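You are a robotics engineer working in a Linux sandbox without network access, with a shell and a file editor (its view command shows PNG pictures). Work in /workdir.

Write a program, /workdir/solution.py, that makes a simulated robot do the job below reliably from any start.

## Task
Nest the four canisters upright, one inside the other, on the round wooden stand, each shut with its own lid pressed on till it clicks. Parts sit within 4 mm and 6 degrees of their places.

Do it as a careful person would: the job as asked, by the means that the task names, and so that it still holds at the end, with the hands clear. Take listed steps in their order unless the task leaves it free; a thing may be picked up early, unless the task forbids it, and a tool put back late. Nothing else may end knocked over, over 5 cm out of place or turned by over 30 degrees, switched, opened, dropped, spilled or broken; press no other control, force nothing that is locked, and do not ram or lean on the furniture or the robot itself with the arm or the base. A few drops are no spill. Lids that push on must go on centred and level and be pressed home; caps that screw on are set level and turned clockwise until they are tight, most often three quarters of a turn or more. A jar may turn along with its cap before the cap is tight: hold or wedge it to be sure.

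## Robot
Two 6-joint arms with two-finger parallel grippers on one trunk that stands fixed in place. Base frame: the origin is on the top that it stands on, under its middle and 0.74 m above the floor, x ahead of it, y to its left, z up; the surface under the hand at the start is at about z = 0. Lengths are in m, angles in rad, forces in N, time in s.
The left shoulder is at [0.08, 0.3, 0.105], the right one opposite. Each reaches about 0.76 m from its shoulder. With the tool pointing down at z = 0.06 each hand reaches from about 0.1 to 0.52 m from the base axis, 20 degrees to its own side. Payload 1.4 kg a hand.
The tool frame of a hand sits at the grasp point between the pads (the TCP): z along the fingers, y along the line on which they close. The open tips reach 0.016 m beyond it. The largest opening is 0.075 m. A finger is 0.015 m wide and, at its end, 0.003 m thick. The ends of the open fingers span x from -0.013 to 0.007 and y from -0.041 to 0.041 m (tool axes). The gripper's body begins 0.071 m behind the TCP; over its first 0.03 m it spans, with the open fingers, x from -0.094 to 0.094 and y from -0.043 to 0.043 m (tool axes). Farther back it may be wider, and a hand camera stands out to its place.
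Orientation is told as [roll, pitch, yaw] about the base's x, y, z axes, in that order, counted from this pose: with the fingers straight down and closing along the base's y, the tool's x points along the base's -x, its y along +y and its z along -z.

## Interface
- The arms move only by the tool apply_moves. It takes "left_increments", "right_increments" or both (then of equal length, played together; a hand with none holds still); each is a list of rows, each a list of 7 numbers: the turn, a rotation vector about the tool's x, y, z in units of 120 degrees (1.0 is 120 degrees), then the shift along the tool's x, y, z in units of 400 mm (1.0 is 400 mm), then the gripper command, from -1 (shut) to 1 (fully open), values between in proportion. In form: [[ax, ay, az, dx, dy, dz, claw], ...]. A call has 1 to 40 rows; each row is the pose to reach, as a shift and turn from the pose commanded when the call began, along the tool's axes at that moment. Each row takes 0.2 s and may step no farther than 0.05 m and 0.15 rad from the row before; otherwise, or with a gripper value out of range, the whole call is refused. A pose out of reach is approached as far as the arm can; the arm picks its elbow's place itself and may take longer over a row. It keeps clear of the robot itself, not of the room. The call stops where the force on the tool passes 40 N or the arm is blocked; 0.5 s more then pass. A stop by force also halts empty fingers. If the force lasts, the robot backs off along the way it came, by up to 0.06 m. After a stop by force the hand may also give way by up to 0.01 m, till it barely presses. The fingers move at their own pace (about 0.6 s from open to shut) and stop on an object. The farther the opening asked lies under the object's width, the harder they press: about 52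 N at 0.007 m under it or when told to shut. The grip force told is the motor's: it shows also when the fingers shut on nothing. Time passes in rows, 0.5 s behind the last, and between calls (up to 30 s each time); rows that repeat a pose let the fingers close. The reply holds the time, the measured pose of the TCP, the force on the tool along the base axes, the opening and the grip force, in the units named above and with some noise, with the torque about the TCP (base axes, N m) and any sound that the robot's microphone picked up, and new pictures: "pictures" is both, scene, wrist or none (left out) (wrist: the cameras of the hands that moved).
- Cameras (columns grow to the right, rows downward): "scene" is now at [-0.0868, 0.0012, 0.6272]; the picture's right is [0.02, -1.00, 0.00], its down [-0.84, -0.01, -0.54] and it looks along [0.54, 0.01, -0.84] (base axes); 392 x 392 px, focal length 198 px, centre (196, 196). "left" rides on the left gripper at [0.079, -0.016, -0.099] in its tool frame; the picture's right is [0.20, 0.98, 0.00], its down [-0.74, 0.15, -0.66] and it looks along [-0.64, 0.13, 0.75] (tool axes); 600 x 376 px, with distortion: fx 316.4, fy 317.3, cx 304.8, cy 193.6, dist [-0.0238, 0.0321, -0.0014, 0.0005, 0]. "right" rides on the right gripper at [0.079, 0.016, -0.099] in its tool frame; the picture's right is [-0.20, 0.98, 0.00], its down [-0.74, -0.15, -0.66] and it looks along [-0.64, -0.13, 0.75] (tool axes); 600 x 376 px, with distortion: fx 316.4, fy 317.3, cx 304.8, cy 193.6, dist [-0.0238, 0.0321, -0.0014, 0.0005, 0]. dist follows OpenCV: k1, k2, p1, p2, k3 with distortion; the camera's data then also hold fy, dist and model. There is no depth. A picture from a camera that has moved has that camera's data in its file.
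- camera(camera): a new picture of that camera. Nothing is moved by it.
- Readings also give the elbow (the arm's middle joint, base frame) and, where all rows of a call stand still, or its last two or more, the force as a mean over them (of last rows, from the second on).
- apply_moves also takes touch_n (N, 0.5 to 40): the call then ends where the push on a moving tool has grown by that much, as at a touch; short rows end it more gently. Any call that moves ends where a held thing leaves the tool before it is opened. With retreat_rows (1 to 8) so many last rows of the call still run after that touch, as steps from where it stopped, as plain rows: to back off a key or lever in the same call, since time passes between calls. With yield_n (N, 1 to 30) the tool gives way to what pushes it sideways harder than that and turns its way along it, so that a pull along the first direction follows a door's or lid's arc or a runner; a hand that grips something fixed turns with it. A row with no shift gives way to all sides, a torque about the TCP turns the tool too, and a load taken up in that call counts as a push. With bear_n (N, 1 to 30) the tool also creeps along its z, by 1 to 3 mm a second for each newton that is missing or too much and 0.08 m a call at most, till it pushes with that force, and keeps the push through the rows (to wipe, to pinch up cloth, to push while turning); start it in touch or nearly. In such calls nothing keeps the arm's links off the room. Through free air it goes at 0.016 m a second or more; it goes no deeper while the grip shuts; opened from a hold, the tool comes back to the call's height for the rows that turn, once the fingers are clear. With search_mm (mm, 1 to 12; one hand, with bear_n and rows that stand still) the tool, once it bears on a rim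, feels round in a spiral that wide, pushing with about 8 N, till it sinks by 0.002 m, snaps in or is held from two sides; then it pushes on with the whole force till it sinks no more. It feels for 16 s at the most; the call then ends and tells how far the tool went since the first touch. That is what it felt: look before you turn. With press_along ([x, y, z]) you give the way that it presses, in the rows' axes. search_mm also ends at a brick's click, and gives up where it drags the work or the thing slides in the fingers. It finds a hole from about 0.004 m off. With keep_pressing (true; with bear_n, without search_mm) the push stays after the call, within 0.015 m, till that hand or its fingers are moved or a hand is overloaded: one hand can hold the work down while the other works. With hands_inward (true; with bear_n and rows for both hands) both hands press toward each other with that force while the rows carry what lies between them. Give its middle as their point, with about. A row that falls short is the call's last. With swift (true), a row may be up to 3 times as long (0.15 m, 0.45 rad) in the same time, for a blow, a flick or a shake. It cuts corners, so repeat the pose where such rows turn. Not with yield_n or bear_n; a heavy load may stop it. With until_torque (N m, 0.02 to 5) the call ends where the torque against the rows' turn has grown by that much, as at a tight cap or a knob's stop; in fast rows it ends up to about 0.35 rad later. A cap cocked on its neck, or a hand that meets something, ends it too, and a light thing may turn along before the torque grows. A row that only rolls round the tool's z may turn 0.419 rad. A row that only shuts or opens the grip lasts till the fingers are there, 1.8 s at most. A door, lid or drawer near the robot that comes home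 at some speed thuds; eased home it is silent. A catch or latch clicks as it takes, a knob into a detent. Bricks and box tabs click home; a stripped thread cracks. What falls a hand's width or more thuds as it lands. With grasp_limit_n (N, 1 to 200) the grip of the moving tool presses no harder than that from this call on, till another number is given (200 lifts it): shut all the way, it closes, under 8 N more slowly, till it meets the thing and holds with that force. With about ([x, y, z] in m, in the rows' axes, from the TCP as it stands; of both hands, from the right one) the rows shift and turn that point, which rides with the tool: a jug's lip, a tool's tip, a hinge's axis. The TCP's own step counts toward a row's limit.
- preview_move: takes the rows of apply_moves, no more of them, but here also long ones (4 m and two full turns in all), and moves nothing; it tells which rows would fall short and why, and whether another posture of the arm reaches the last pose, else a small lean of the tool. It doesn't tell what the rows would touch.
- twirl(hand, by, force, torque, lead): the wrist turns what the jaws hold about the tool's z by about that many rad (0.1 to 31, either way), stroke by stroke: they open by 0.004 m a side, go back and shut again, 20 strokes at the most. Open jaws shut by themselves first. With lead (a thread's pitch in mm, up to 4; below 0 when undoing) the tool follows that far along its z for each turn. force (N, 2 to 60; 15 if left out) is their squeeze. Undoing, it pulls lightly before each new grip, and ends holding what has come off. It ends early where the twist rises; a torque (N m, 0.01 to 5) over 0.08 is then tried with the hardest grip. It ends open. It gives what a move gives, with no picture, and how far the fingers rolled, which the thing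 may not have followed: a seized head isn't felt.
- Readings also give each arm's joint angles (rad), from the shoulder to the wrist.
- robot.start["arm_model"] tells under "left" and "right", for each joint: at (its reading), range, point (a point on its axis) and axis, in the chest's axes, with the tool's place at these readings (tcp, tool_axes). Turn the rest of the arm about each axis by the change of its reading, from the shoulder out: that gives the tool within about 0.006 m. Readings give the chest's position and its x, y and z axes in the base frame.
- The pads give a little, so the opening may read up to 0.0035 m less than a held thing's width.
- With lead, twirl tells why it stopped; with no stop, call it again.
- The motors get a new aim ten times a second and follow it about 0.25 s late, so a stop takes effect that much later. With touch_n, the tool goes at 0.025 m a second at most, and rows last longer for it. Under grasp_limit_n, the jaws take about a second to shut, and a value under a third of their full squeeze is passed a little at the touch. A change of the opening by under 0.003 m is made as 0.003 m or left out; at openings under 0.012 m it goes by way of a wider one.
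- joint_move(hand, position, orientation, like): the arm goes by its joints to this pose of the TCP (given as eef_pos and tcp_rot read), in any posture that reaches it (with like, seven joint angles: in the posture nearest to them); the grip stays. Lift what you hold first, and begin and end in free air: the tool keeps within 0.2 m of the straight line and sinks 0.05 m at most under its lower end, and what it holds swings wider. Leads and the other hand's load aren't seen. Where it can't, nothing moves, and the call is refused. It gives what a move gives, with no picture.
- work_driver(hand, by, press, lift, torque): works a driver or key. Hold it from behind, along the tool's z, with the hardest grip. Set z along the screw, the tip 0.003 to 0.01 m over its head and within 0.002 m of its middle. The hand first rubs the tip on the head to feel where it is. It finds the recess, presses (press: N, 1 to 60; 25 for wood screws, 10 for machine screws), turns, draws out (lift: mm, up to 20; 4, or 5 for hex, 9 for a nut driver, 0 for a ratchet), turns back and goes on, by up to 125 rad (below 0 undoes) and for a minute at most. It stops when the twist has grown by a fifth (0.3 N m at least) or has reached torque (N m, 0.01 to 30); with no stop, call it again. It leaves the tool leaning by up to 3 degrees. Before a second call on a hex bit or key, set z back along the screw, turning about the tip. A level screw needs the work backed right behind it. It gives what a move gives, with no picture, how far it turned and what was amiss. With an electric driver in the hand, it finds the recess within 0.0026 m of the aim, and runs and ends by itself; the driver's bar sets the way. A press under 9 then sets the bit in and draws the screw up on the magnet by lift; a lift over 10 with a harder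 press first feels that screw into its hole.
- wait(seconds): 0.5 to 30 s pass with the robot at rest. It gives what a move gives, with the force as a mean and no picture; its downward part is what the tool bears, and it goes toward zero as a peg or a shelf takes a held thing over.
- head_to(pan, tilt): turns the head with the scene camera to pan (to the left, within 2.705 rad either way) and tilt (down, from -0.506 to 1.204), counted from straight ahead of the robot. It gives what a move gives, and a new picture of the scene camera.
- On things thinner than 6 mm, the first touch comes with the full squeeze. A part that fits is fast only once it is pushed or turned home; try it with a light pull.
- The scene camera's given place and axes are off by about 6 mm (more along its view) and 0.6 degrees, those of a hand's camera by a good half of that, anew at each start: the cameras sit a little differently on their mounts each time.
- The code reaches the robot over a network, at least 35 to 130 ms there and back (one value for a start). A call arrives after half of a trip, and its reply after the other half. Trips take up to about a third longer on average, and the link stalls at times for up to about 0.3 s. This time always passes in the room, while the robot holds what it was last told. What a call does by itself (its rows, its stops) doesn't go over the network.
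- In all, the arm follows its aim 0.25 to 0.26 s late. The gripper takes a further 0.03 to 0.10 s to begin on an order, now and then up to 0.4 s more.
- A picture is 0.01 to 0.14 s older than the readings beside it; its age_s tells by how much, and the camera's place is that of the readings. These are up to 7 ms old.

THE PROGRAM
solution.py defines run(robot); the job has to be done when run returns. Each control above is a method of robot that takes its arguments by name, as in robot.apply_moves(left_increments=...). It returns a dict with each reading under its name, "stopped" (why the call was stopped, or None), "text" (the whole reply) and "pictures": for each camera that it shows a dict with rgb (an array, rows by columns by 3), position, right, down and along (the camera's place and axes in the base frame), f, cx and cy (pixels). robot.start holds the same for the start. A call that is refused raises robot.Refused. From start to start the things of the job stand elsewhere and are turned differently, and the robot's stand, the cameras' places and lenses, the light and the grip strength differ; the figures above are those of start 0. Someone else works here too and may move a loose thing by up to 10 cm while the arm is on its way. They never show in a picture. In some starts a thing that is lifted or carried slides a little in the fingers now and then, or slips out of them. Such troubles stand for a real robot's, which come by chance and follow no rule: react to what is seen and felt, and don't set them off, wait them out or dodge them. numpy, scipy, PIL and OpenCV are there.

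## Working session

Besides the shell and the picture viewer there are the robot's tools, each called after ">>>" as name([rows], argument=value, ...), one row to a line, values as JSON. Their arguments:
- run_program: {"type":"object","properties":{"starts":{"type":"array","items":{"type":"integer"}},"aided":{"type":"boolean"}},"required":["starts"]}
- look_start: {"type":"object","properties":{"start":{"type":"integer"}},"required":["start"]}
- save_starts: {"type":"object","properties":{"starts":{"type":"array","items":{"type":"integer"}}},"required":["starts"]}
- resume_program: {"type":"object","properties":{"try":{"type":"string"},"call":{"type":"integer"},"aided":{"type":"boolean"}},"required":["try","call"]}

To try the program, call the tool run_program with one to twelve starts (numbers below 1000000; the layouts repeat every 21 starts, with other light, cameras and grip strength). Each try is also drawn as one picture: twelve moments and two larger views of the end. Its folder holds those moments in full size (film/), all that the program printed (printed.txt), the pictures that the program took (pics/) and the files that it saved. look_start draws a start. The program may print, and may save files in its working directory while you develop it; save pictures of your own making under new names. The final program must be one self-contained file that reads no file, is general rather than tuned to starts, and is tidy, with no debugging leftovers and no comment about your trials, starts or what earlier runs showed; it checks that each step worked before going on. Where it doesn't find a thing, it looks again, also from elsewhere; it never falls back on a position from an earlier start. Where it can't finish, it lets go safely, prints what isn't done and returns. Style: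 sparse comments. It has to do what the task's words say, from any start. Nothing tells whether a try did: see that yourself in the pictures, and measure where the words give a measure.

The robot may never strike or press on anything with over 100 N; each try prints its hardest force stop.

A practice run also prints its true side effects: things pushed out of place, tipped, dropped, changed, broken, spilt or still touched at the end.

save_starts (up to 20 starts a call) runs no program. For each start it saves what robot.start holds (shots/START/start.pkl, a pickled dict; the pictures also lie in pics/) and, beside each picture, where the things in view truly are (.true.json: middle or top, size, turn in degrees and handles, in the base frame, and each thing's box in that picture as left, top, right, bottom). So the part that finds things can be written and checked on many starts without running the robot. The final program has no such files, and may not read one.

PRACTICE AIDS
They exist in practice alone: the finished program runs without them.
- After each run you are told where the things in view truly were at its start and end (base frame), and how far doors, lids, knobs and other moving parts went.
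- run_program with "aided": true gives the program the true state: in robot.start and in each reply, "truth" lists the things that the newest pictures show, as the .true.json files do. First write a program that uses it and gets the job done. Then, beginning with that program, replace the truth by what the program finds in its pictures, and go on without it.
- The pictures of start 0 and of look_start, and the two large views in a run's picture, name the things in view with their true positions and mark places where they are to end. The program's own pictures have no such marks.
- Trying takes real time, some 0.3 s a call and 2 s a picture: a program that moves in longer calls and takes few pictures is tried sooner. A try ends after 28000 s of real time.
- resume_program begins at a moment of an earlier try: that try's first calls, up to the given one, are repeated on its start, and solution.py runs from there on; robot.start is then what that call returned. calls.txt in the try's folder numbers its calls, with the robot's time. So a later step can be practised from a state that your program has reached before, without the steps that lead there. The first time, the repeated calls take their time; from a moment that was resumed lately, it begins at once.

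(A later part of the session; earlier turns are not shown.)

```bash
cd /workdir; ls; ls dev dev/src; wc -l dev/src/*.py; cat dev/src/p1.py
```

```text
dev
pics
runs
shots
solution.py
start0
dev:
__pycache__
a.png
all.py
b.png
ba0.pkl
ba17.pkl
ba3.pkl
c1.py
cal.pkl
cal2.pkl
crop.py
f1.py
f2.py
fit.py
fit0.pkl
fit17.pkl
fit3.pkl
geo.py
harness.py
jl.py
kin.py
kin0.py
lg.py
list.py
list.txt
list2.py
m0.png
m1.png
m2.png
m3.png
mock.py
mont.py
n.sh
replay.py
s1.py
s2.py
s3.py
src
t1.py
t2.py
t3.py
t4.py
t5.py
t6.py
t7.py
tp1.py
tp2.py
tp3.py
tp4.py
tp5.py
tp6.py
tp7.py
w0.png
w1.png
w2.png
w3.png
w4.png
xl.py

dev/src:
p1.py
p2.py
p3.py
p4.py
  492 dev/src/p1.py
  216 dev/src/p2.py
  192 dev/src/p3.py
  444 dev/src/p4.py
 1344 total
"""Nests four lidded canisters on the wooden stand, working from the inside out.

The head camera finds things roughly. The hand cameras fit their outlines, and one Kalman filter
learns from these fits both where the things are and how far the arms' readings are off.
"""
import cv2
import numpy as np
from scipy.sparse.csgraph import dijkstra
from scipy.spatial import ConvexHull
from scipy.spatial.transform import Rotation

MM = 1e-3
UP = np.array([0., 0., 1.])
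DOWN = np.diag([-1., 1., -1.])

# name: colour, radius, height, weight in N
THINGS = {
    'stand': ('wood', 98 * MM, 22 * MM, 0.),
    'flour canister': ('yellow', 78 * MM, 123 * MM, 1.5),
    'sugar canister': ('orange', 62 * MM, 96 * MM, 1.),
    'coffee canister': ('green', 46 * MM, 69 * MM, .5),
    'tea canister': ('brown', 30 * MM, 42 * MM, .2),
    'large lid': ('cream', 82 * MM, 28 * MM, .6),
    'medium lid': ('cream', 66 * MM, 28 * MM, .4),
    'small lid': ('cream', 50 * MM, 28 * MM, .25),
    'tiny lid': ('cream', 34 * MM, 28 * MM, .1),
}
STEPS = [('tiny lid', 'tea canister'), ('tea canister', 'coffee canister'), ('small lid', 'coffee canister'),
         ('coffee canister', 'sugar canister'), ('medium lid', 'sugar canister'), ('flour canister', 'stand'),
         ('sugar canister', 'flour canister'), ('large lid', 'flour canister')]
WALL, FLOOR = 2 * MM, 4 * MM
SKIRT, OVERLAP, KNOB_R = 12 * MM, 8 * MM, 11 * MM
RECESS_R, RECESS_Z = 80 * MM, 12 * MM
# Where rounded edges show in pictures (mm wider, mm higher), their weight, and whether they are convex
EDGES = {'lid': (-.6, -.55, 1, 1), 'skirt': (.25, .6, .2, 1), 'knob': (1.5, -.5, .2, 1), 'rim': (-.75, -.1, .6, 1),
         'mouth': (.05, .5, .6, -1), 'stand': (-.9, -1.65, 1, 1), 'recess': (.45, .3, .6, -1), 'foot': (-1, 1, 0, 1)}

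# The left arm; the right one is its mirror image.
BASE = np.array([.06, .3, 0.])
SHOULDER_R, SHOULDER_Z = .02, .105
UPPER_ARM, FOREARM, FOREARM_BEND, WRIST_LINK = .264, .25224, .2402, .074
WRIST = np.array([-.044, 0., -.1662])
JOINT_LOW = np.array([-2.2, -1.3, .27, -1.52, .06, -2.03])
JOINT_HIGH = np.array([2.2, 2., 3.03, 1.52, 3.08, 2.03])
STIFFNESS = np.array([80., 80., 80., 10., 10., 10.])
STICTION = np.array([2., 4., 4.5, 3.5, 1., 1.]) * MM
BLOCKED = np.array([.04, .05, .05, .09, .09, .09])
FULL_OPENING = 75 * MM
ROOMY, TIGHT = 28 * MM, 8 * MM
HOVER = 40 * MM
# Cross-sections of a finger: z, near x, far x, thickness
FINGER = np.array([[15.3, 6, -7.3, 2.5], [-11.5, 6.2, -26.4, 7.3], [-52, 6.3, -55, 24], [-62, 6.3, -62, 24]]) * MM
CAMERA_AT = np.array([79., -16.3, -98.6]) * MM
CAMERA_TURN = np.array([-.5998, -.4883, 1.304])
# Expected size of the errors: base shift and tilt, joint offsets and gains, flex, link lengths and
# twists, tool shift and turn, focal length and picture centre
ERROR_SPREAD = np.r_[.008, .004, .003, [.02] * 3, [.03] * 5, [.008] * 6, [.003] * 3, [.004] * 2, [.005] * 3,
                     [.001] * 3, [.008] * 3, .005, 3., 3.]


class Trouble(Exception):
    """A step did not go as planned."""


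def turn(vector):
    return Rotation.from_rotvec(vector).as_matrix()


def turn_of(matrix):
    return Rotation.from_matrix(matrix).as_rotvec()


def norm(vectors):
    return np.linalg.norm(vectors, axis=-1)


def ramp(value, low, high):
    return np.clip((value - low) / (high - low), 0, 1)


def ring(radius, z, angles):
    return np.stack([radius * np.cos(angles), radius * np.sin(angles), z + 0 * angles], -1)


def around(count):
    return np.arange(count) * 2 * np.pi / count


def eased(steps):
    """Fractions of a way that starts and ends gently, and is about that many steps long."""
    count = int(1.5 * steps) + 1
    return (1 - np.cos(np.pi * np.arange(1, count + 1) / count)) / 2


class Thing:
    """A stand, canister or lid. Its origin is the middle of its underside."""

    def __init__(self, name, first):
        self.name = name
        self.colour, self.radius, self.height, self.weight = THINGS[name]
        self.is_lid, self.is_stand = self.colour == 'cream', self.colour == 'wood'
        self.slot = slice(first, first + 5)
        self.lid = self.holder = self.seat = None
        self.found = self.confirmed = False
        self.not_at = []

    @property
    def has_knob(self):
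        return self.is_lid or self.lid is not None

    @property
    def lid_z(self):
        return 0. if self.is_lid else self.height - OVERLAP

    @property
    def top(self):
        return self.lid_z + self.lid.height if self.lid else self.height

    @property
    def width(self):
        return (self.lid or self).radius

    def solids(self):
        """Hollow cylinders: inner radius, outer radius, bottom, top."""
        r, h, z = self.radius, self.height, self.lid_z
        if self.is_stand:
            return [(RECESS_R, r, 0, h), (-1, r, 0, RECESS_Z)]
        solids = [] if self.is_lid else [(r - WALL, r, 0, h), (-1, r, 0, FLOOR)]
        if self.has_knob:
            solids += [(-1, self.width, z, z + SKIRT), (-1, KNOB_R, z + SKIRT, self.top)]
        return solids

    def drums(self):
        """The parts that make up the silhouette: colour, radius, bottom, top."""
        drums = [] if self.is_lid else [(self.colour, self.radius, 0, self.lid_z if self.lid else self.height)]
        if self.has_knob:
            drums.append(('cream', self.width - .2 * MM, self.lid_z, self.lid_z + SKIRT))
        return drums

    def edges(self, eye):
        """Edge points as seen from eye: place, tangent, weight, whether convex, silhouette colour."""
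        groups = []

        def add_ring(radius, z, edge, near='', far=''):
            wider, higher, weight, convex = EDGES[edge]
            angles = around(int(np.clip(radius / MM * 1.3, 20, 84)))
            points = ring(radius + wider * MM, z + higher * MM, angles)
            groups.append((points, ring(1, 0, angles + np.pi / 2), 0 * angles + weight, 0 * angles + convex,
                           np.where(points[:, :2] @ eye[:2] > radius ** 2, near, far)))

        if self.has_knob:
            add_ring(self.width, self.lid_z + SKIRT, 'lid', 'cream', 'cream')
            add_ring(self.width, self.lid_z, 'skirt')
            add_ring(KNOB_R, self.top, 'knob')
        elif self.is_stand:
            add_ring(self.radius, self.height, 'stand', far=self.colour)
            add_ring(RECESS_R, self.height, 'recess')
        else:
            add_ring(self.radius, self.height, 'rim', far=self.colour)
            add_ring(self.radius - WALL, self.height, 'mouth')
        if not self.is_lid:
            add_ring(self.radius, 0, 'foot', near=self.colour)
            z = np.arange(6 * MM, self.height - OVERLAP, 6 * MM)
            for sign in (-1, 1):
                angle = np.arctan2(eye[1], eye[0]) + sign * np.arccos(min(self.radius / norm(eye[:2]), 1))
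                groups.append((ring(self.radius - MM, z, angle + 0 * z), np.outer(0 * z + sign, UP), 0 * z, 0 * z + 1,
                               np.full(len(z), self.colour)))
        return [np.concatenate(column) for column in zip(*groups)]

    def hides(self, points, eye):
        """Which of the points lie behind this thing; all in its own frame."""
        rays = eye - points
        rise = np.where(abs(rays[:, 2]) < 1e-9, 1e-9, rays[:, 2])
        nearest = -(points[:, :2] * rays[:, :2]).sum(1) / ((rays[:, :2] ** 2).sum(1) + 1e-12)
        hidden, skin = np.zeros(len(points), bool), (1.8 if self.is_stand else .8) * MM
        for inner, outer, low, high in self.solids():
            ends = np.sort([(low + skin - points[:, 2]) / rise, (high - skin - points[:, 2]) / rise], 0).clip(0, 1)
            steps = np.vstack([ends, nearest.clip(*ends)])
            radii = norm(points[:, :2] + steps[..., None] * rays[:, :2])
            hidden |= (ends[1] > ends[0]) & (radii.min(0) < outer - skin) & (radii.max(0) > inner + skin)
        return hidden


class View:
    """A picture with its camera."""

    def __init__(self, picture):
        self.picture = picture
        self.eye = np.array(picture['position'], float)
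        axes = np.column_stack([picture['right'], picture['down'], picture['along']])
        self.axes = Rotation.from_matrix(axes).as_matrix()
        self.lens = np.zeros(3)
        rgb = np.asarray(picture['rgb'], np.float32)
        self.light = cv2.GaussianBlur(rgb + 25, (0, 0), .45)
        self.blind = np.zeros(rgb.shape[:2], np.uint8)
        tone = np.log(cv2.GaussianBlur(rgb, (0, 0), .7) + 10)
        chroma = tone[..., :2] - tone[..., 1:]
        grey = chroma[(abs(chroma - .04).max(2) < .16) & (tone[..., 1] > 4)]
        chroma -= np.median(grey, 0) if len(grey) > 500 else .05
        red, yellow = chroma[..., 0], chroma[..., 1]
        warm = ramp(1.6 * red - yellow, -.15, .1)
        self.neutral = ramp(norm(chroma), .5, .3)
        self.likeness = {
            'green': ramp(yellow, .1, .35) * ramp(red, .14, .02),
            'yellow': ramp(yellow, .2, .5) * ramp(red, .02, .12) * (1 - warm),
            'orange': ramp(red, .3, .55) * warm,
            'brown': ramp(red - .4 * yellow, .05, .2) * warm * ramp(yellow, .7, .45),
            'wood': ramp(red - .4 * yellow, .03, .15) * warm * ramp(red, .7, .5),
            'cream': tone[..., 2] / .3,
        }

    def project(self, points):
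        c = self.picture
        local = (points - self.eye) @ self.axes
        depth = np.maximum(local[..., 2], 1e-3)
        x, y = (local[..., 0] / depth).clip(-5, 5), (local[..., 1] / depth).clip(-5, 5)
        k1, k2, p1, p2 = c.get('dist', np.zeros(5))[:4]
        square = x * x + y * y
        radial = 1 + np.minimum(square, 2) * (k1 + k2 * np.minimum(square, 2))
        u = c['f'] * (x * radial + 2 * p1 * x * y + p2 * (square + 2 * x * x))
        v = c.get('fy', c['f']) * (y * radial + p1 * (square + 2 * y * y) + 2 * p2 * x * y)
        pixels = np.stack([u, v], -1) * (1 + self.lens[0]) + [c['cx'], c['cy']] + self.lens[1:]
        return np.where(local[..., 2:] > .01, pixels, -1e3)

    def normals(self, points, tangents):
        along = self.project(points + 1e-4 * tangents) - self.project(points)
        return along[..., ::-1] * [-1, 1] / (norm(along)[..., None] + 1e-12)

    def cover(self, mask, points, border):
        """Marks the convex hull of the points in the mask."""
        pixels = self.project(points)
        pixels = pixels[pixels[:, 0] != -1e3]
        if len(pixels) > 2:
            hull = cv2.convexHull(pixels.round().astype(np.int32))
            cv2.fillConvexPoly(mask, hull, 1)
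            cv2.polylines(mask, [hull], True, 1, 2 * border + 1)

    @staticmethod
    def read(image, pixels):
        rows, columns = image.shape[:2]
        return image[pixels[..., 1].astype(int).clip(0, rows - 1), pixels[..., 0].astype(int).clip(0, columns - 1)]

    def sees(self, pixels, blind=None):
        inside = ((pixels > 4) & (pixels < np.array(self.blind.shape[::-1]) - 4)).all(-1)
        return inside & (self.read(self.blind if blind is None else blind, pixels) == 0)

    def contrast(self, colour, inside, outside):
        """How much more the inside pixels look like the colour than the outside ones, from -1 to 1."""
        image = self.likeness[colour]
        step = (self.read(image, inside) - self.read(image, outside)).clip(-1, 1)
        return step * self.read(self.neutral, inside) if colour == 'cream' else step

    def nearest_edges(self, pixels, normals, reach):
        """For each pixel, the offset along its normal to the likeliest edge, and how good that edge is."""
        length = np.ceil(max(3, 2.5 * reach))
        steps = np.arange(-length - 1, length + 1.01, .5)
        profile = 0
        for aside in (-1.5, 0, 1.5):
            middle = pixels + aside * normals[:, ::-1] * [-1, 1] - .5
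            at = (middle[:, None] + steps[:, None] * normals[:, None]).astype(np.float32)
            profile = profile + cv2.remap(self.light, at, None, cv2.INTER_CUBIC, borderMode=cv2.BORDER_REPLICATE)
        slope = (profile[:, 2:] - profile[:, :-2]) / profile.mean(1, keepdims=True)
        grey = slope.mean(2)
        strength = np.sqrt(grey ** 2 + 3 * ((slope - grey[..., None]) ** 2).sum(2))
        before, here, after = strength[:, :-2], strength[:, 1:-1], strength[:, 2:]
        peak = (here >= before) & (here > after) & (here > .015)
        offset = steps[2:-2] + peak * .25 * (before - after) / np.minimum(before - 2 * here + after, -1e-9)
        score = peak * here / (here + .08) * np.exp(-.5 * (offset / reach) ** 2)
        best = np.arange(len(pixels)), score.argmax(1)
        return offset[best], score[best]

    def by_shift(self, points, normals):
        """How many pixels an edge moves along its normal for each metre that its point moves."""
        local = (points - self.eye) @ self.axes
        inward = -(normals * local[:, :2]).sum(1) / local[:, 2]
        return (np.c_[normals, inward] * self.picture['f'] / local[:, 2:]) @ self.axes.T

    def match(self, drums, places, blind):
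        """How well the silhouette of the drums shows at each of the places, from -1 to 1."""
        total = seen = whole = 0
        to_eye = self.eye - places
        heading = np.arctan2(to_eye[:, 1], to_eye[:, 0])[:, None]
        for colour, radius, low, high in drums:
            half = np.arccos(np.minimum(radius / norm(to_eye[:, :2]), 1))[:, None]
            near, far, rise = np.linspace(-1, 1, 9), np.linspace(0, 1, 15), np.array([.33, .67])
            angles = np.hstack([half * near, half + 0 * rise, half + 2 * (np.pi - half) * far, -half + 0 * rise])
            z = low + (high - low) * np.r_[0 * near, rise, 0 * far + 1, rise[::-1]]
            pixels = self.project(places[:, None] + ring(radius, z, heading + angles))
            along = np.roll(pixels, -1, 1) - np.roll(pixels, 1, 1)
            length = norm(along) + 1e-9
            centre = pixels.mean(1, keepdims=True)
            margin = 1.2 + .07 * norm(pixels - centre).mean(1)[:, None, None]
            outward = margin * along[..., ::-1] * [-1, 1] / length[..., None]
            step = np.minimum(self.contrast(colour, pixels - outward, pixels + outward),
                              self.contrast(colour, .6 * pixels + .4 * centre, pixels + outward) + .2)
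            step = 2 * step - 1 if colour == 'cream' else step
            weight = length * (self.sees(pixels + outward, blind) & self.sees(pixels - outward, blind))
            total, seen, whole = total + (weight * step).sum(1), seen + weight.sum(1), whole + length.sum(1)
        return total / np.maximum(seen + .15 * whole + 10, .6 * whole), seen / whole


class Belief:
    """Kalman filter over the arms' errors and the things' poses."""

    def __init__(self):
        count = len(ERROR_SPREAD)
        self.things = {name: Thing(name, 2 * count + 5 * i) for i, name in enumerate(THINGS)}
        self.present = list(self.things.values())
        self.mean = np.zeros(2 * count + 5 * len(THINGS))
        self.cov = np.diag(np.r_[ERROR_SPREAD, ERROR_SPREAD, np.ones(5 * len(THINGS))] ** 2)
        self.random = np.random.default_rng(0)

    def standing(self, *without):
        return [t for t in self.present if t.found and not t.holder and t not in without]

    def place(self, thing):
        return self.pose(thing)[0]

    def pose(self, thing):
        origin, axes = thing.holder.load_frame() if thing.holder else (np.zeros(3), np.eye(3))
        state = self.mean[thing.slot]
        return origin + axes @ state[:3], axes @ turn(np.r_[state[3:], 0])

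    def put(self, thing, place, across, height=.2 * MM, tilt=.002):
        self.mean[thing.slot] = np.r_[place, 0, 0]
        self.cov[thing.slot], self.cov[:, thing.slot] = 0, 0
        self.loosen(thing, across, height, tilt)
        thing.found = True

    def loosen(self, thing, across, height=0., tilt=0.):
        self.cov[thing.slot, thing.slot] += np.diag([across, across, height, tilt, tilt]) ** 2

    def drift(self, arm):
        """Allows for the errors that the arm's model does not follow from one posture to another."""
        index = arm.slot.start + np.r_[0:3, 28:31]
        self.cov[index, index] += np.repeat([.25 * MM, .0007], 3) ** 2

    def unhidden(self, view, points, owner):
        free = np.ones(len(points), bool)
        for thing in self.present:
            if thing.found or thing is owner:
                origin, axes = self.pose(thing)
                free &= ~thing.hides((points - origin) @ axes, (view.eye - origin) @ axes)
        return free

    def outline(self, thing, view, origin, axes):
        """The thing's edges at the given pose, less those that things hide."""
        points, tangents, *rest = thing.edges((view.eye - origin) @ axes)
        believed, believed_axes = self.pose(thing)
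        free = self.unhidden(view, believed + points @ believed_axes.T, thing)
        return [origin + points[free] @ axes.T, tangents[free] @ axes.T] + [column[free] for column in rest]

    def spot(self, thing, view, near=None, reach=0.):
        """Searches the table in a picture; gives the likeliest place and its score."""
        blind = view.blind.copy()
        for other in self.present:
            if other.found and other is not thing:
                origin, axes = self.pose(other)
                for _, radius, low, high in other.drums():
                    shell = np.vstack([ring(radius, z, around(24)) for z in (low, high)])
                    view.cover(blind, origin + shell @ axes.T, 1)
        step = 5 * MM
        if near is None:
            places = np.mgrid[0:.95:step, -1.1:1.1:step, 0:1].reshape(3, -1).T
            places = places[norm(abs(places) - BASE) < .87]
        else:
            places = np.mgrid[-reach:reach:step, -reach:reach:step, 0:1].reshape(3, -1).T + near
        middles = view.project(places + UP * thing.top / 2)
        likely = view.sees(middles, 0 * blind)
        if not thing.has_knob:
            likely &= view.read(cv2.dilate(view.likeness[thing.colour], np.ones((5, 5))), middles) > .3
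        for other in self.standing(thing):
            if other.top > self.place(thing)[2] + MM and abs(self.place(other)[2]) < 2 * MM:
                likely &= norm((places - self.place(other))[:, :2]) > thing.width + other.width - 20 * MM
        for place in thing.not_at:
            likely &= norm(places - place) > 30 * MM
        if not likely.any():
            return np.zeros(3), -1.
        places = places[likely]
        scores = np.concatenate([view.match(thing.drums(), part, blind)[0]
                                 for part in np.array_split(places, len(places) // 4000 + 1)])
        fine = np.mgrid[-3:4, -3:4, 0:1].reshape(3, -1).T * 1.3 * MM
        places = (places[np.argsort(-scores)[:8], None] + fine).reshape(-1, 3)
        scores = view.match(thing.drums(), places, blind)[0]
        return places[scores.argmax()], scores.max()

    def link(self, thing, arm, origin):
        """How the state moves what the camera sees: the thing's shift and tilt, the lens, the edges' bias."""
        link = np.zeros((10, len(self.mean)))
        if thing.holder:
            axes = thing.holder.load_frame()[1]
            link[:3, thing.slot][:, :3], link[3:5, thing.slot][:, 3:] = axes, axes[:2, :2]
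        else:
            link[:5, thing.slot] = np.eye(5)
            shifts, turns = np.split(arm.error_basis(arm.joints), 2)
            link[:3, arm.slot] = -shifts - np.cross(turns.T, origin - arm.pose()[0]).T
            link[3:5, arm.slot] = -turns[:2]
        link[5:8, arm.slot][:, -3:] = np.eye(3)
        return link

    def guess(self, view, outline, origin, prior):
        """The shift and tilt, within the prior, at which the colours fit the silhouette best."""
        points, tangents, _, _, colours = (column[outline[4] != ''] for column in outline)
        normals = view.normals(points, tangents)
        root, stiffness = np.linalg.cholesky(prior[:5, :5]), np.linalg.inv(prior[:5, :5])
        blur = np.sqrt(np.trace(prior[:3, :3])) * view.picture['f'] / norm(view.eye - origin)
        seeds, scale, count = np.zeros((1, 5)), 1.2, 1500
        while len(points) > 5:
            tries = self.random.normal(size=(count, 5)) @ root.T * scale + seeds[np.arange(count) % len(seeds)]
            tries = np.vstack([seeds, tries])
            tilts = np.c_[tries[:, 3:], 0 * tries[:, 0]]
            pixels = view.project(points + tries[:, None, :3] + np.cross(tilts[:, None], points - origin))
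            outward = normals * (1.5 + .2 * scale * blur)
            steps = sum((colours == colour) * view.contrast(colour, pixels - outward, pixels + outward)
                        for colour in np.unique(colours))
            seen = view.sees(pixels)
            score = (steps * seen).sum(1) / (seen.sum(1) + 12) - .008 * (tries @ stiffness * tries).sum(1)
            seeds, scale, count = tries[np.argsort(-score)[:12]], scale * .4, 500
            if scale * blur < 1.5:
                break
        return np.r_[seeds[0], np.zeros(5)]

    def fit(self, thing, view, prior, state):
        """Fits the edges; gives the result, its information and how well the picture bears it out."""
        believed, believed_axes = self.pose(thing)
        stiffness = np.linalg.inv(prior)
        centre = np.array([view.picture['cx'], view.picture['cy']])
        for reach in (3, 2, 1.5, 1, .8, .7, .7):
            origin = believed + state[:3]
            outline = self.outline(thing, view, origin, turn(np.r_[state[3:5], 0]) @ believed_axes)
            seen = view.sees(view.project(outline[0]))
            points, tangents, weights, convex, colours = (column[seen] for column in outline)
            if weights.sum() < 12:
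                return None
            pixels, normals = view.project(points), view.normals(points, tangents)
            by_shift = view.by_shift(points, normals)
            rows = np.c_[by_shift, np.cross(points - origin, by_shift)[:, :2],
                         (normals * (pixels - centre)).sum(1), normals, convex, 1 + 0 * convex]
            pixels = pixels + normals * (rows[:, 5:] @ state[5:])[:, None]
            offsets, scores = view.nearest_edges(pixels, normals, reach)
            weighted = rows.T * weights * scores / (.6 * reach) ** 2
            information, pull = weighted @ rows, weighted @ (offsets + rows @ state)
            state = np.linalg.solve(information + stiffness, pull)
        steps = sum((colours == colour) * view.contrast(colour, pixels - 2.5 * normals, pixels + 2.5 * normals)
                    for colour in np.unique(colours) if colour)
        contrast = np.sum(steps) / ((colours != '').sum() + 4)
        return state, information, pull, (weights * scores).sum() / (weights.sum() + 5), contrast

    def track(self, thing, view, arm):
        """Updates the belief from one thing in a hand camera's picture.

        Gives True if it was seen, False if it is not where it should be, None if too little of it shows.
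        """
        arm.aim(view)
        origin, axes = self.pose(thing)
        outline = self.outline(thing, view, origin, axes)
        seen = view.sees(view.project(outline[0]))
        share = outline[2][seen].sum() / max(outline[2].sum(), .5 * thing.edges(np.ones(3))[2].sum())
        distance = norm(view.eye - origin)
        if share < .25 or outline[2][seen].sum() < 15 or distance > .65:
            return None
        link = self.link(thing, arm, origin)
        noise = np.diag(np.r_[[.1 * MM + distance * 1.3e-3] * 3, .004, .004, 1e-4, .1, .1, .3, .3] ** 2)
        tight = link @ self.cov @ link.T + noise
        loose = tight + np.diag(np.r_[6 * MM, 6 * MM, 1.5 * MM, .01, .01, np.zeros(5)] ** 2)
        starts = np.zeros(10), self.guess(view, outline, origin, loose)
        fits = [fit for fit in (self.fit(thing, view, loose, start) for start in starts) if fit]
        if not fits:
            return None
        state, information, pull, support, contrast = max(fits, key=lambda fit: fit[3] + .3 * fit[4])
        if support + .15 * max(contrast, 0) < .33 or (contrast < .15 and not thing.confirmed):
            return False if share > .45 else None

        def surprise(prior):
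            return (np.linalg.slogdet(np.eye(10) + prior @ information)[1]
                    - pull @ np.linalg.solve(information + np.linalg.inv(prior), pull))

        if surprise(tight) > surprise(loose) + 14:
            if share < .45 or support < .25:
                return None
            self.loosen(thing, 6 * MM, *((3 * MM, .05) if thing.holder else ()))
        noise[:3, :3] += np.eye(3) * (.03 * norm(state[:3])) ** 2
        prior = link @ self.cov @ link.T + noise
        gain = np.linalg.solve(prior, link @ self.cov).T
        posterior = np.linalg.inv(information + np.linalg.inv(prior))
        self.mean += gain @ posterior @ pull
        self.cov -= gain @ (prior - posterior) @ gain.T
        self.cov = (self.cov + self.cov.T) / 2
        thing.confirmed = True
        return True
```

```bash
cd /workdir; cat dev/src/p2.py; cat dev/harness.py
```

```text
def finger_points(opening, sign, fractions):
    """Points along the four long edges of a finger, in the tool frame."""
    z, near, far, thick = (np.interp(fractions, range(4), column) for column in FINGER.T)
    return np.array([np.c_[x, sign * (opening / 2 + t), z] for x in (near, far) for t in (0 * thick, thick)])


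class Arm:
    """One arm: its kinematics, its camera, and where it truly is."""

    def __init__(self, name, belief):
        self.name, self.belief = name, belief
        self.side = 1 if name == 'left' else -1
        self.mirror = np.array([1., self.side, 1.])
        self.base = BASE * self.mirror
        first = len(ERROR_SPREAD) * (self.side < 0)
        self.slot = slice(first, first + len(ERROR_SPREAD))
        self.mount = np.zeros(6)
        self.load = self.load_axes = self.command = None
        self.grip = FULL_OPENING
        self.calibrated = self.parked = self.in_step = False

    def read(self, reply):
        axes = Rotation.from_euler('xyz', reply[self.name + '_tcp_rot']).as_matrix() @ DOWN
        self.joints = self.solve(np.array(reply[self.name + '_eef_pos']), axes)[0]
        self.opening = reply[self.name + '_gripper_width']

    def heading(self, place):
        return np.arctan2(place[..., 1] - self.base[1], place[..., 0] - self.base[0])

    def reach(self, place):
        return norm((place - self.base)[..., :2])

    def solve(self, place, axes):
        """Joint angles for one or many tool poses, and the room that is left to the arm's limits."""
        axes = axes * np.outer(self.mirror, self.mirror)
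        wrist = (place - self.base) * self.mirror + axes @ WRIST
        heading = np.arctan2(wrist[..., 1], wrist[..., 0])
        local = turn(-heading[..., None] * UP) @ axes @ DOWN
        pitch = np.arctan2(local[..., 0, 2], local[..., 2, 2])
        r = norm(wrist[..., :2]) - SHOULDER_R + WRIST_LINK * np.sin(pitch)
        z = wrist[..., 2] - SHOULDER_Z + WRIST_LINK * np.cos(pitch)
        span = np.hypot(r, z)
        shoulder = np.arctan2(r, z) - np.arccos(
            np.clip((UPPER_ARM ** 2 + span ** 2 - FOREARM ** 2) / (2 * UPPER_ARM * span), -1, 1))
        elbow = np.pi + FOREARM_BEND - np.arccos(
            np.clip((UPPER_ARM ** 2 + FOREARM ** 2 - span ** 2) / (2 * UPPER_ARM * FOREARM), -1, 1))
        joints = np.stack([-heading, shoulder, elbow, np.pi + pitch - shoulder - elbow,
                           np.pi / 2 - np.arcsin(local[..., 1, 2].clip(-1, 1)),
                           np.arctan2(local[..., 1, 0], local[..., 1, 1])], -1)
        room = np.minimum(joints - JOINT_LOW, JOINT_HIGH - joints).min(-1)
        return joints, np.minimum(room, 5 * (UPPER_ARM + FOREARM - span))

    def skeleton(self, joints):
        """A point on each joint's axis, the axes, and the tool's pose, for one or many postures."""
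        first, shoulder, elbow, wrist, tilt, roll = np.moveaxis(joints, -1, 0)[..., None]
        x, y, z = np.eye(3)
        plane = turn(-first * z)
        upper = plane @ turn(shoulder * y)
        fore = plane @ turn((shoulder + elbow - FOREARM_BEND) * y)
        link = plane @ turn((shoulder + elbow + wrist - np.pi) * y)
        hand = link @ turn((tilt - np.pi / 2) * x)
        tool = hand @ turn(roll * z) @ DOWN
        points = np.cumsum([0 * plane @ z, plane @ [SHOULDER_R, 0, SHOULDER_Z], UPPER_ARM * upper @ z,
                            FOREARM * fore @ z, -WRIST_LINK * link @ z, 0 * plane @ z, -tool @ WRIST], 0)
        points = points * self.mirror + self.base
        axes = np.array([-plane @ z] + [plane @ y] * 3 + [link @ x, hand @ z]) * self.mirror * self.side
        return points[:6], axes, (points[6], tool * np.outer(self.mirror, self.mirror))

    def give(self, joints, force, at=np.zeros(3)):
        """How far the command must lead the joints for a force at a point of the tool frame."""
        points, axes, (place, tool) = self.skeleton(joints)
        return np.moveaxis(np.cross(axes, place + tool @ at - points) @ force, 0, -1) / STIFFNESS

    def sag(self, joints):
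        if not self.load:
            return 0 * joints
        return self.give(joints, self.load.weight * UP, self.load_axes @ self.belief.mean[self.load.slot][:3])

    def lag(self):
        return self.command - self.joints - self.sag(self.joints)

    def error_basis(self, joints):
        """How each of the errors shifts and turns the tool."""
        points, axes, (place, tool) = self.skeleton(joints)

        def shift(direction):
            return np.concatenate([direction + 0 * place, 0 * place], -1)

        def twist(direction, about):
            return np.concatenate([np.cross(direction, place - about), direction + 0 * place], -1)

        by_joint = np.concatenate([np.cross(axes, place - points), axes], -1)
        upper, fore = np.diff(points[1:4], axis=0)
        masses = [(points[1] + upper / 2, 12), (points[2] + fore / 2, 10), ((points[4] + place) / 2, 11),
                  (place, self.load.weight if self.load else 0)]
        flexes = [by_joint[i] * sum(weight * np.cross(axes[i], points[i] - at)[..., 2:] for at, weight in masses[i - 1:])
                  for i in (1, 2, 3)]
        gains = by_joint * np.moveaxis(joints - [0, .3, 1.5, 1.2, 1.57, 0], -1, 0)[..., None]
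        tool_axes = np.moveaxis(tool, -1, 0)
        return np.stack([*map(shift, np.eye(3)), *(twist(axis, self.base) for axis in np.eye(3)), *by_joint[1:],
                         *gains, *flexes, shift(upper), shift(fore), twist(upper / UPPER_ARM, points[1]),
                         twist(fore / FOREARM, points[2]), twist(np.cross(axes[0], axes[1]), points[1]),
                         *map(shift, tool_axes), *(twist(axis, place) for axis in tool_axes),
                         *[shift(0 * UP)] * 3], -1)

    def error(self, joints):
        return np.split(self.error_basis(joints) @ self.belief.mean[self.slot], 2, -1)

    def pose(self):
        (place, axes), (shift, twist) = self.skeleton(self.joints)[2], self.error(self.joints)
        return place + shift, turn(twist) @ axes

    def posture(self, places, axes, rounds=3):
        """What the joints read when the tool truly is at these poses, and the room left to their limits."""
        joints, room = self.solve(places, axes)
        for _ in range(rounds):
            shift, twist = self.error(joints)
            joints, room = self.solve(places - shift, turn(-twist) @ axes)
        return joints, room

    def state(self, place, axes):
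        """A pose as heading, reach, height, yaw against the heading, outward pitch and sideways tilt."""
        heading = self.heading(place)
        tilt, pitch, yaw = Rotation.from_matrix(turn(-heading * UP) @ axes @ DOWN).as_euler('xyz')
        return np.array([heading, self.reach(place), place[2], yaw, -pitch, tilt])

    def poses(self, states):
        heading, reach, z, yaw, pitch, tilt = states.T
        axes = Rotation.from_euler('xyz', np.stack([tilt, -pitch, heading + yaw], -1)).as_matrix() @ DOWN
        return self.base + ring(reach, z, heading), axes

    def lookout(self, heading, reach, z):
        """The state at this place whose tool points down most steeply."""
        states = np.array([[heading, reach, z, 0, pitch, 0] for pitch in np.arange(.1, .9, .03)])
        return states[np.argmax(self.posture(*self.poses(states), 1)[1] > .07)]

    def load_frame(self):
        place, axes = self.pose()
        return place, axes @ self.load_axes

    def hold(self):
        """How the hand holds its load."""
        state = self.belief.mean[self.load.slot]
        level = turn(-np.r_[state[3:], 0])
        return Hold(self.load, -level @ state[:3], level @ self.load_axes.T, self.opening, self.opening)

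    def aim(self, view, pose=None):
        """Puts the view's camera where it is believed to be."""
        place, axes = pose or self.pose()
        view.eye = place + axes @ ((CAMERA_AT + self.mount[:3]) * self.mirror)
        view.axes = axes @ (turn(self.mount[3:]) @ turn(CAMERA_TURN) * np.outer(self.mirror, [self.side, 1, 1]))
        view.lens = np.zeros(3) if pose else self.belief.mean[self.slot][-3:]

    def mask_fingers(self, view):
        self.aim(view, (np.zeros(3), np.eye(3)))
        view.blind[:] = 0
        for sign in (-1, 1):
            for section in range(3):
                view.cover(view.blind, finger_points(self.opening, sign, [section, section + 1]).reshape(-1, 3), 5)
        view.cover(view.blind, np.mgrid[-60:9:68, -70:71:140, -90:-58:31].reshape(3, -1).T * MM, 6)

    def calibrate_mount(self, views):
        """Finds how the camera sits on the hand from the outline of the fully open fingers."""
        points, tangents = [], []
        for sign in (-1, 1):
            for edge, stop in ((1, 1.95), (2, 1.8)):
                fractions = np.linspace(.05, stop, 18)
                line = finger_points(FULL_OPENING, sign, fractions)[edge]
                points.append(line)
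                tangents.append(finger_points(FULL_OPENING, sign, fractions + .01)[edge] - line)
            points.append(finger_points(FULL_OPENING, sign, [0])[:2].mean(0))
            tangents.append([[0, MM, 0]])
        points, tangents = np.vstack(points), 1e3 * np.vstack(tangents)
        tool = np.zeros(3), np.eye(3)
        view = views[0]
        self.mount = np.zeros(6)
        self.aim(view, tool)
        normals = view.normals(points, tangents)
        shifts = np.mgrid[-8:9, -8:9, -8:9].reshape(3, -1).T * 1.5 * MM
        pixels = view.project(points - shifts[:, None] * self.mirror)
        score = 0
        for each in views:
            grey = cv2.GaussianBlur(np.log(each.light), (0, 0), 1.6).mean(2)
            slope = abs((view.read(np.dstack(np.gradient(grey)[::-1]), pixels) * normals).sum(-1))
            score = score + (slope / (slope + .02)).mean(1)
        self.mount[:3] = shifts[score.argmax()]
        stiffness = np.diag(np.repeat([3 * MM, .005], 3) ** -2.)
        for reach in (4, 3, 2, 1.5, 1, 1):
            self.aim(view, tool)
            pixels, normals = view.project(points), view.normals(points, tangents)
            offsets, scores = np.array([each.nearest_edges(pixels, normals, reach) for each in views]).swapaxes(0, 1)
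            by_shift = view.by_shift(points, normals)
            rows = np.c_[-by_shift * self.mirror, np.cross(by_shift, points - view.eye) * self.mirror * self.side]
            weighted = rows.T * 4 / len(views)
            self.mount += np.linalg.solve(weighted * scores.sum(0) @ rows + stiffness,
                                          weighted @ (scores * offsets).sum(0) - stiffness @ self.mount)

    def links(self, joints):
        """Spheres along the arm's links: their middles and radii."""
        points, _, (place, tool) = self.skeleton(joints)
        grip = place + tool @ [WRIST[0], 0, -.11]
        parts = [(points[0], points[1], 3, .05), (points[1], points[2], 9, .036), (points[2], points[3], 8, .05),
                 (points[3], points[4], 3, .042), (points[4], grip, 3, .034)]
        middles = np.concatenate([np.linspace(a, b, count, axis=-2) for a, b, count, _ in parts], -2)
        return middles, np.concatenate([[radius] * count for _, _, count, radius in parts])

    def hand(self, opening):
        """Spheres that stand for the fingers, the gripper's body and the camera, in the tool frame."""
        fingers = [finger_points(opening, sign, np.r_[0, .33, .67, 1:2:.25, 2, 3]).reshape(-1, 3) for sign in (-1, 1)]
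        body = np.mgrid[-84:-3:20, -33:34:22, -91:-71:19].reshape(3, -1).T * MM
        camera = CAMERA_AT * self.mirror
        stalk = np.linspace(camera, [WRIST[0], 0, -.14], 6)[1:]
        middles = np.vstack(fingers + [body, stalk, camera])
        return middles, np.r_[np.zeros(2 * len(fingers[0])), [10 * MM] * (len(body) + len(stalk)), 21 * MM]


"""Development wrapper: records calls, prints belief against truth."""
import pickle,time,sys,traceback
SRC=''.join(open(f'/workdir/dev/src/p{i}.py').read() for i in (1,2,3,4))
open('/workdir/dev/all.py','w').write(SRC)
G={};exec(compile(SRC,'/workdir/dev/all.py','exec'),G);globals().update({k:v for k,v in G.items() if not k.startswith('__')})
np.set_printoptions(precision=1,suppress=True,linewidth=200)
KEY={'wooden':'stand','flour':'flour canister','sugar':'sugar canister','coffee':'coffee canister','tea':'tea canister','large':'large lid','medium':'medium lid','small':'small lid','tiny':'tiny lid'}
class Rec:
    def __init__(s,robot):
        s.r=robot;s.start=robot.start;s.Refused=robot.Refused;s.log=[('start',{},robot.start)];s.T={};s.upd(robot.start);s.pics=0
    def upd(s,r):
        for t in r.get('truth',[]):
            k=t['name'].split()[0]
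            if k in KEY: s.T[KEY[k]]=t
    def __getattr__(s,n):
        def f(**k):
            r=getattr(s.r,n)(**k);s.log.append((n,k,r));s.upd(r);s.pics+=len(r.get('pictures') or ())
            if r.get('stopped') or r.get('heard'): say('   !',r.get('stopped'),r.get('heard'))
            return r
        return f
    def save(s):
        L=[]
        for n,k,r in s.log:
            r=dict(r);r.pop('text',None)
            r['pictures']={c:dict(p,rgb=cv2.imencode('.png',p['rgb'])[1]) for c,p in (r.get('pictures') or {}).items()}
            L.append((n,k,r))
        pickle.dump(L,open('log.pkl','wb'))
REC=[None];OUT=[]
def say(*a): OUT.append('%3d '%(len(REC[0].log)-1)+' '.join(map(str,a)))
def short(x):
    if isinstance(x,(Thing,Arm)): return x.name.replace(' canister','')
    if isinstance(x,Hold): return '%s p%.2f y%.0f'%(short(x.thing),x.pitch,x.offset[1]*1e3)
    if isinstance(x,np.ndarray): return str((x*1e3).round(1))
    if isinstance(x,float): return '%.3f'%x
    if isinstance(x,(list,tuple)): return '[%d]'%len(x)
    return str(x)
def wrap(cls,name,after=None,before=True):
    f=getattr(cls,name)
    def g(self,*a,**k):
        if before: say(name,*map(short,a))
        try: o=f(self,*a,**k)
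        except Trouble as e:
            if not getattr(e,'told',0): say('   TROUBLE in',name,e);e.told=1
            raise
        if after: after(self,o,*a)
        return o
    setattr(cls,name,g)
def foot(n):
    t=REC[0].T[n];return np.array([*t['centre'][:2],t['foot_top_z'][0]])
def rel(w,a,b):
    T=REC[0].T
    if a.name in T and b.name in T:
        return 'true %s tilt %s'%(short(foot(a.name)-foot(b.name)),T[a.name]['tilt'])
    return ''
def after_observe(w,o,arm,view,*a):
    say('    see',' '.join('%s%s%s'%(t.name[:3],{True:'+',False:'-',None:'?'}[r],FITS.get(t.name,'')) for t,r in o.items() if r is not None or t.name in FITS));FITS.clear();BEST.clear()
FITS={};BEST={}
def after_fit(b,o,t,*a):
    if o and o[3]+.3*o[4]>BEST.get(t.name,-9):
        BEST[t.name]=o[3]+.3*o[4];FITS[t.name]='%d/%d/%.1f'%(o[3]*100,o[4]*100,norm(o[0][:3])*1e3)
def after_search(w,o,*a):
    say('    found',[(t.name[:3],int(norm((w.belief.place(t)-foot(t.name))[:2])*1e3) if t.name in REC[0].T else '') for t in w.belief.present if t.found and not t.confirmed])
def after_touch(w,h,arm,seat,*a):
    g=w.planner.goal(arm.load,seat)[0]
    say('    rests at %.1f'%(h*1e3),'believed',short(w.belief.place(arm.load)-g),'held tilt',short(w.belief.mean[arm.load.slot][3:]))
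def after_deliver(w,o,arm,seat):
    if isinstance(seat,Thing):
        t=seat.lid or [x for x in w.belief.present if x.seat is seat][0]
        say('    => ',rel(w,t,seat),'believed',short(w.belief.place(t)-w.belief.place(seat)) if not seat.lid else '')
def after_pick(w,o,arm,hold,yaw):
    say('    held',short(w.belief.mean[hold.thing.slot]),'planned',short(-hold.offset),'w %.1f'%(arm.opening*1e3),'lag',short(arm.lag()))
def instrument():
    for n in ('sweep','inspect','park','relocate','lose','advance'): wrap(Worker,n)
    wrap(Worker,'pick',after_pick);wrap(Worker,'deliver',after_deliver);wrap(Worker,'touch_down',after_touch,False);wrap(Worker,'search',after_search)
    wrap(Worker,'observe',after_observe,False);wrap(Belief,'fit',after_fit,False)
    wrap(Driver,'bear_down',lambda w,o,arm,f:say('    bear',f,'z %.1f'%(arm.pose()[0][2]*1e3),short(arm.pose()[0][:2]),o[arm.name+'_contact_force']),False)
def main(robot,job=None,tail=12):
    REC[0]=r=Rec(robot);t0=time.time();c0=time.process_time()
    try: (job or G['run'])(r)
    except Exception: say(traceback.format_exc())
    say('calls',len(r.log),'pics',r.pics,'real %.0f cpu %.0f'%(time.time()-t0,time.process_time()-c0))
    r.save();open('notes.txt','w').write('\n'.join(OUT)+'\n')
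    print('\n'.join([l for l in OUT if 'TROUBLE' in l or '=>' in l or ('!' in l and 'snap' not in l) or 'Traceback' in l or ' calls ' in l][-tail:]))
def load(path):
    L=pickle.load(open(path,'rb'))
    for n,k,r in L:
        for p in r['pictures'].values(): p['rgb']=cv2.imdecode(p['rgb'],1)
    return L
```

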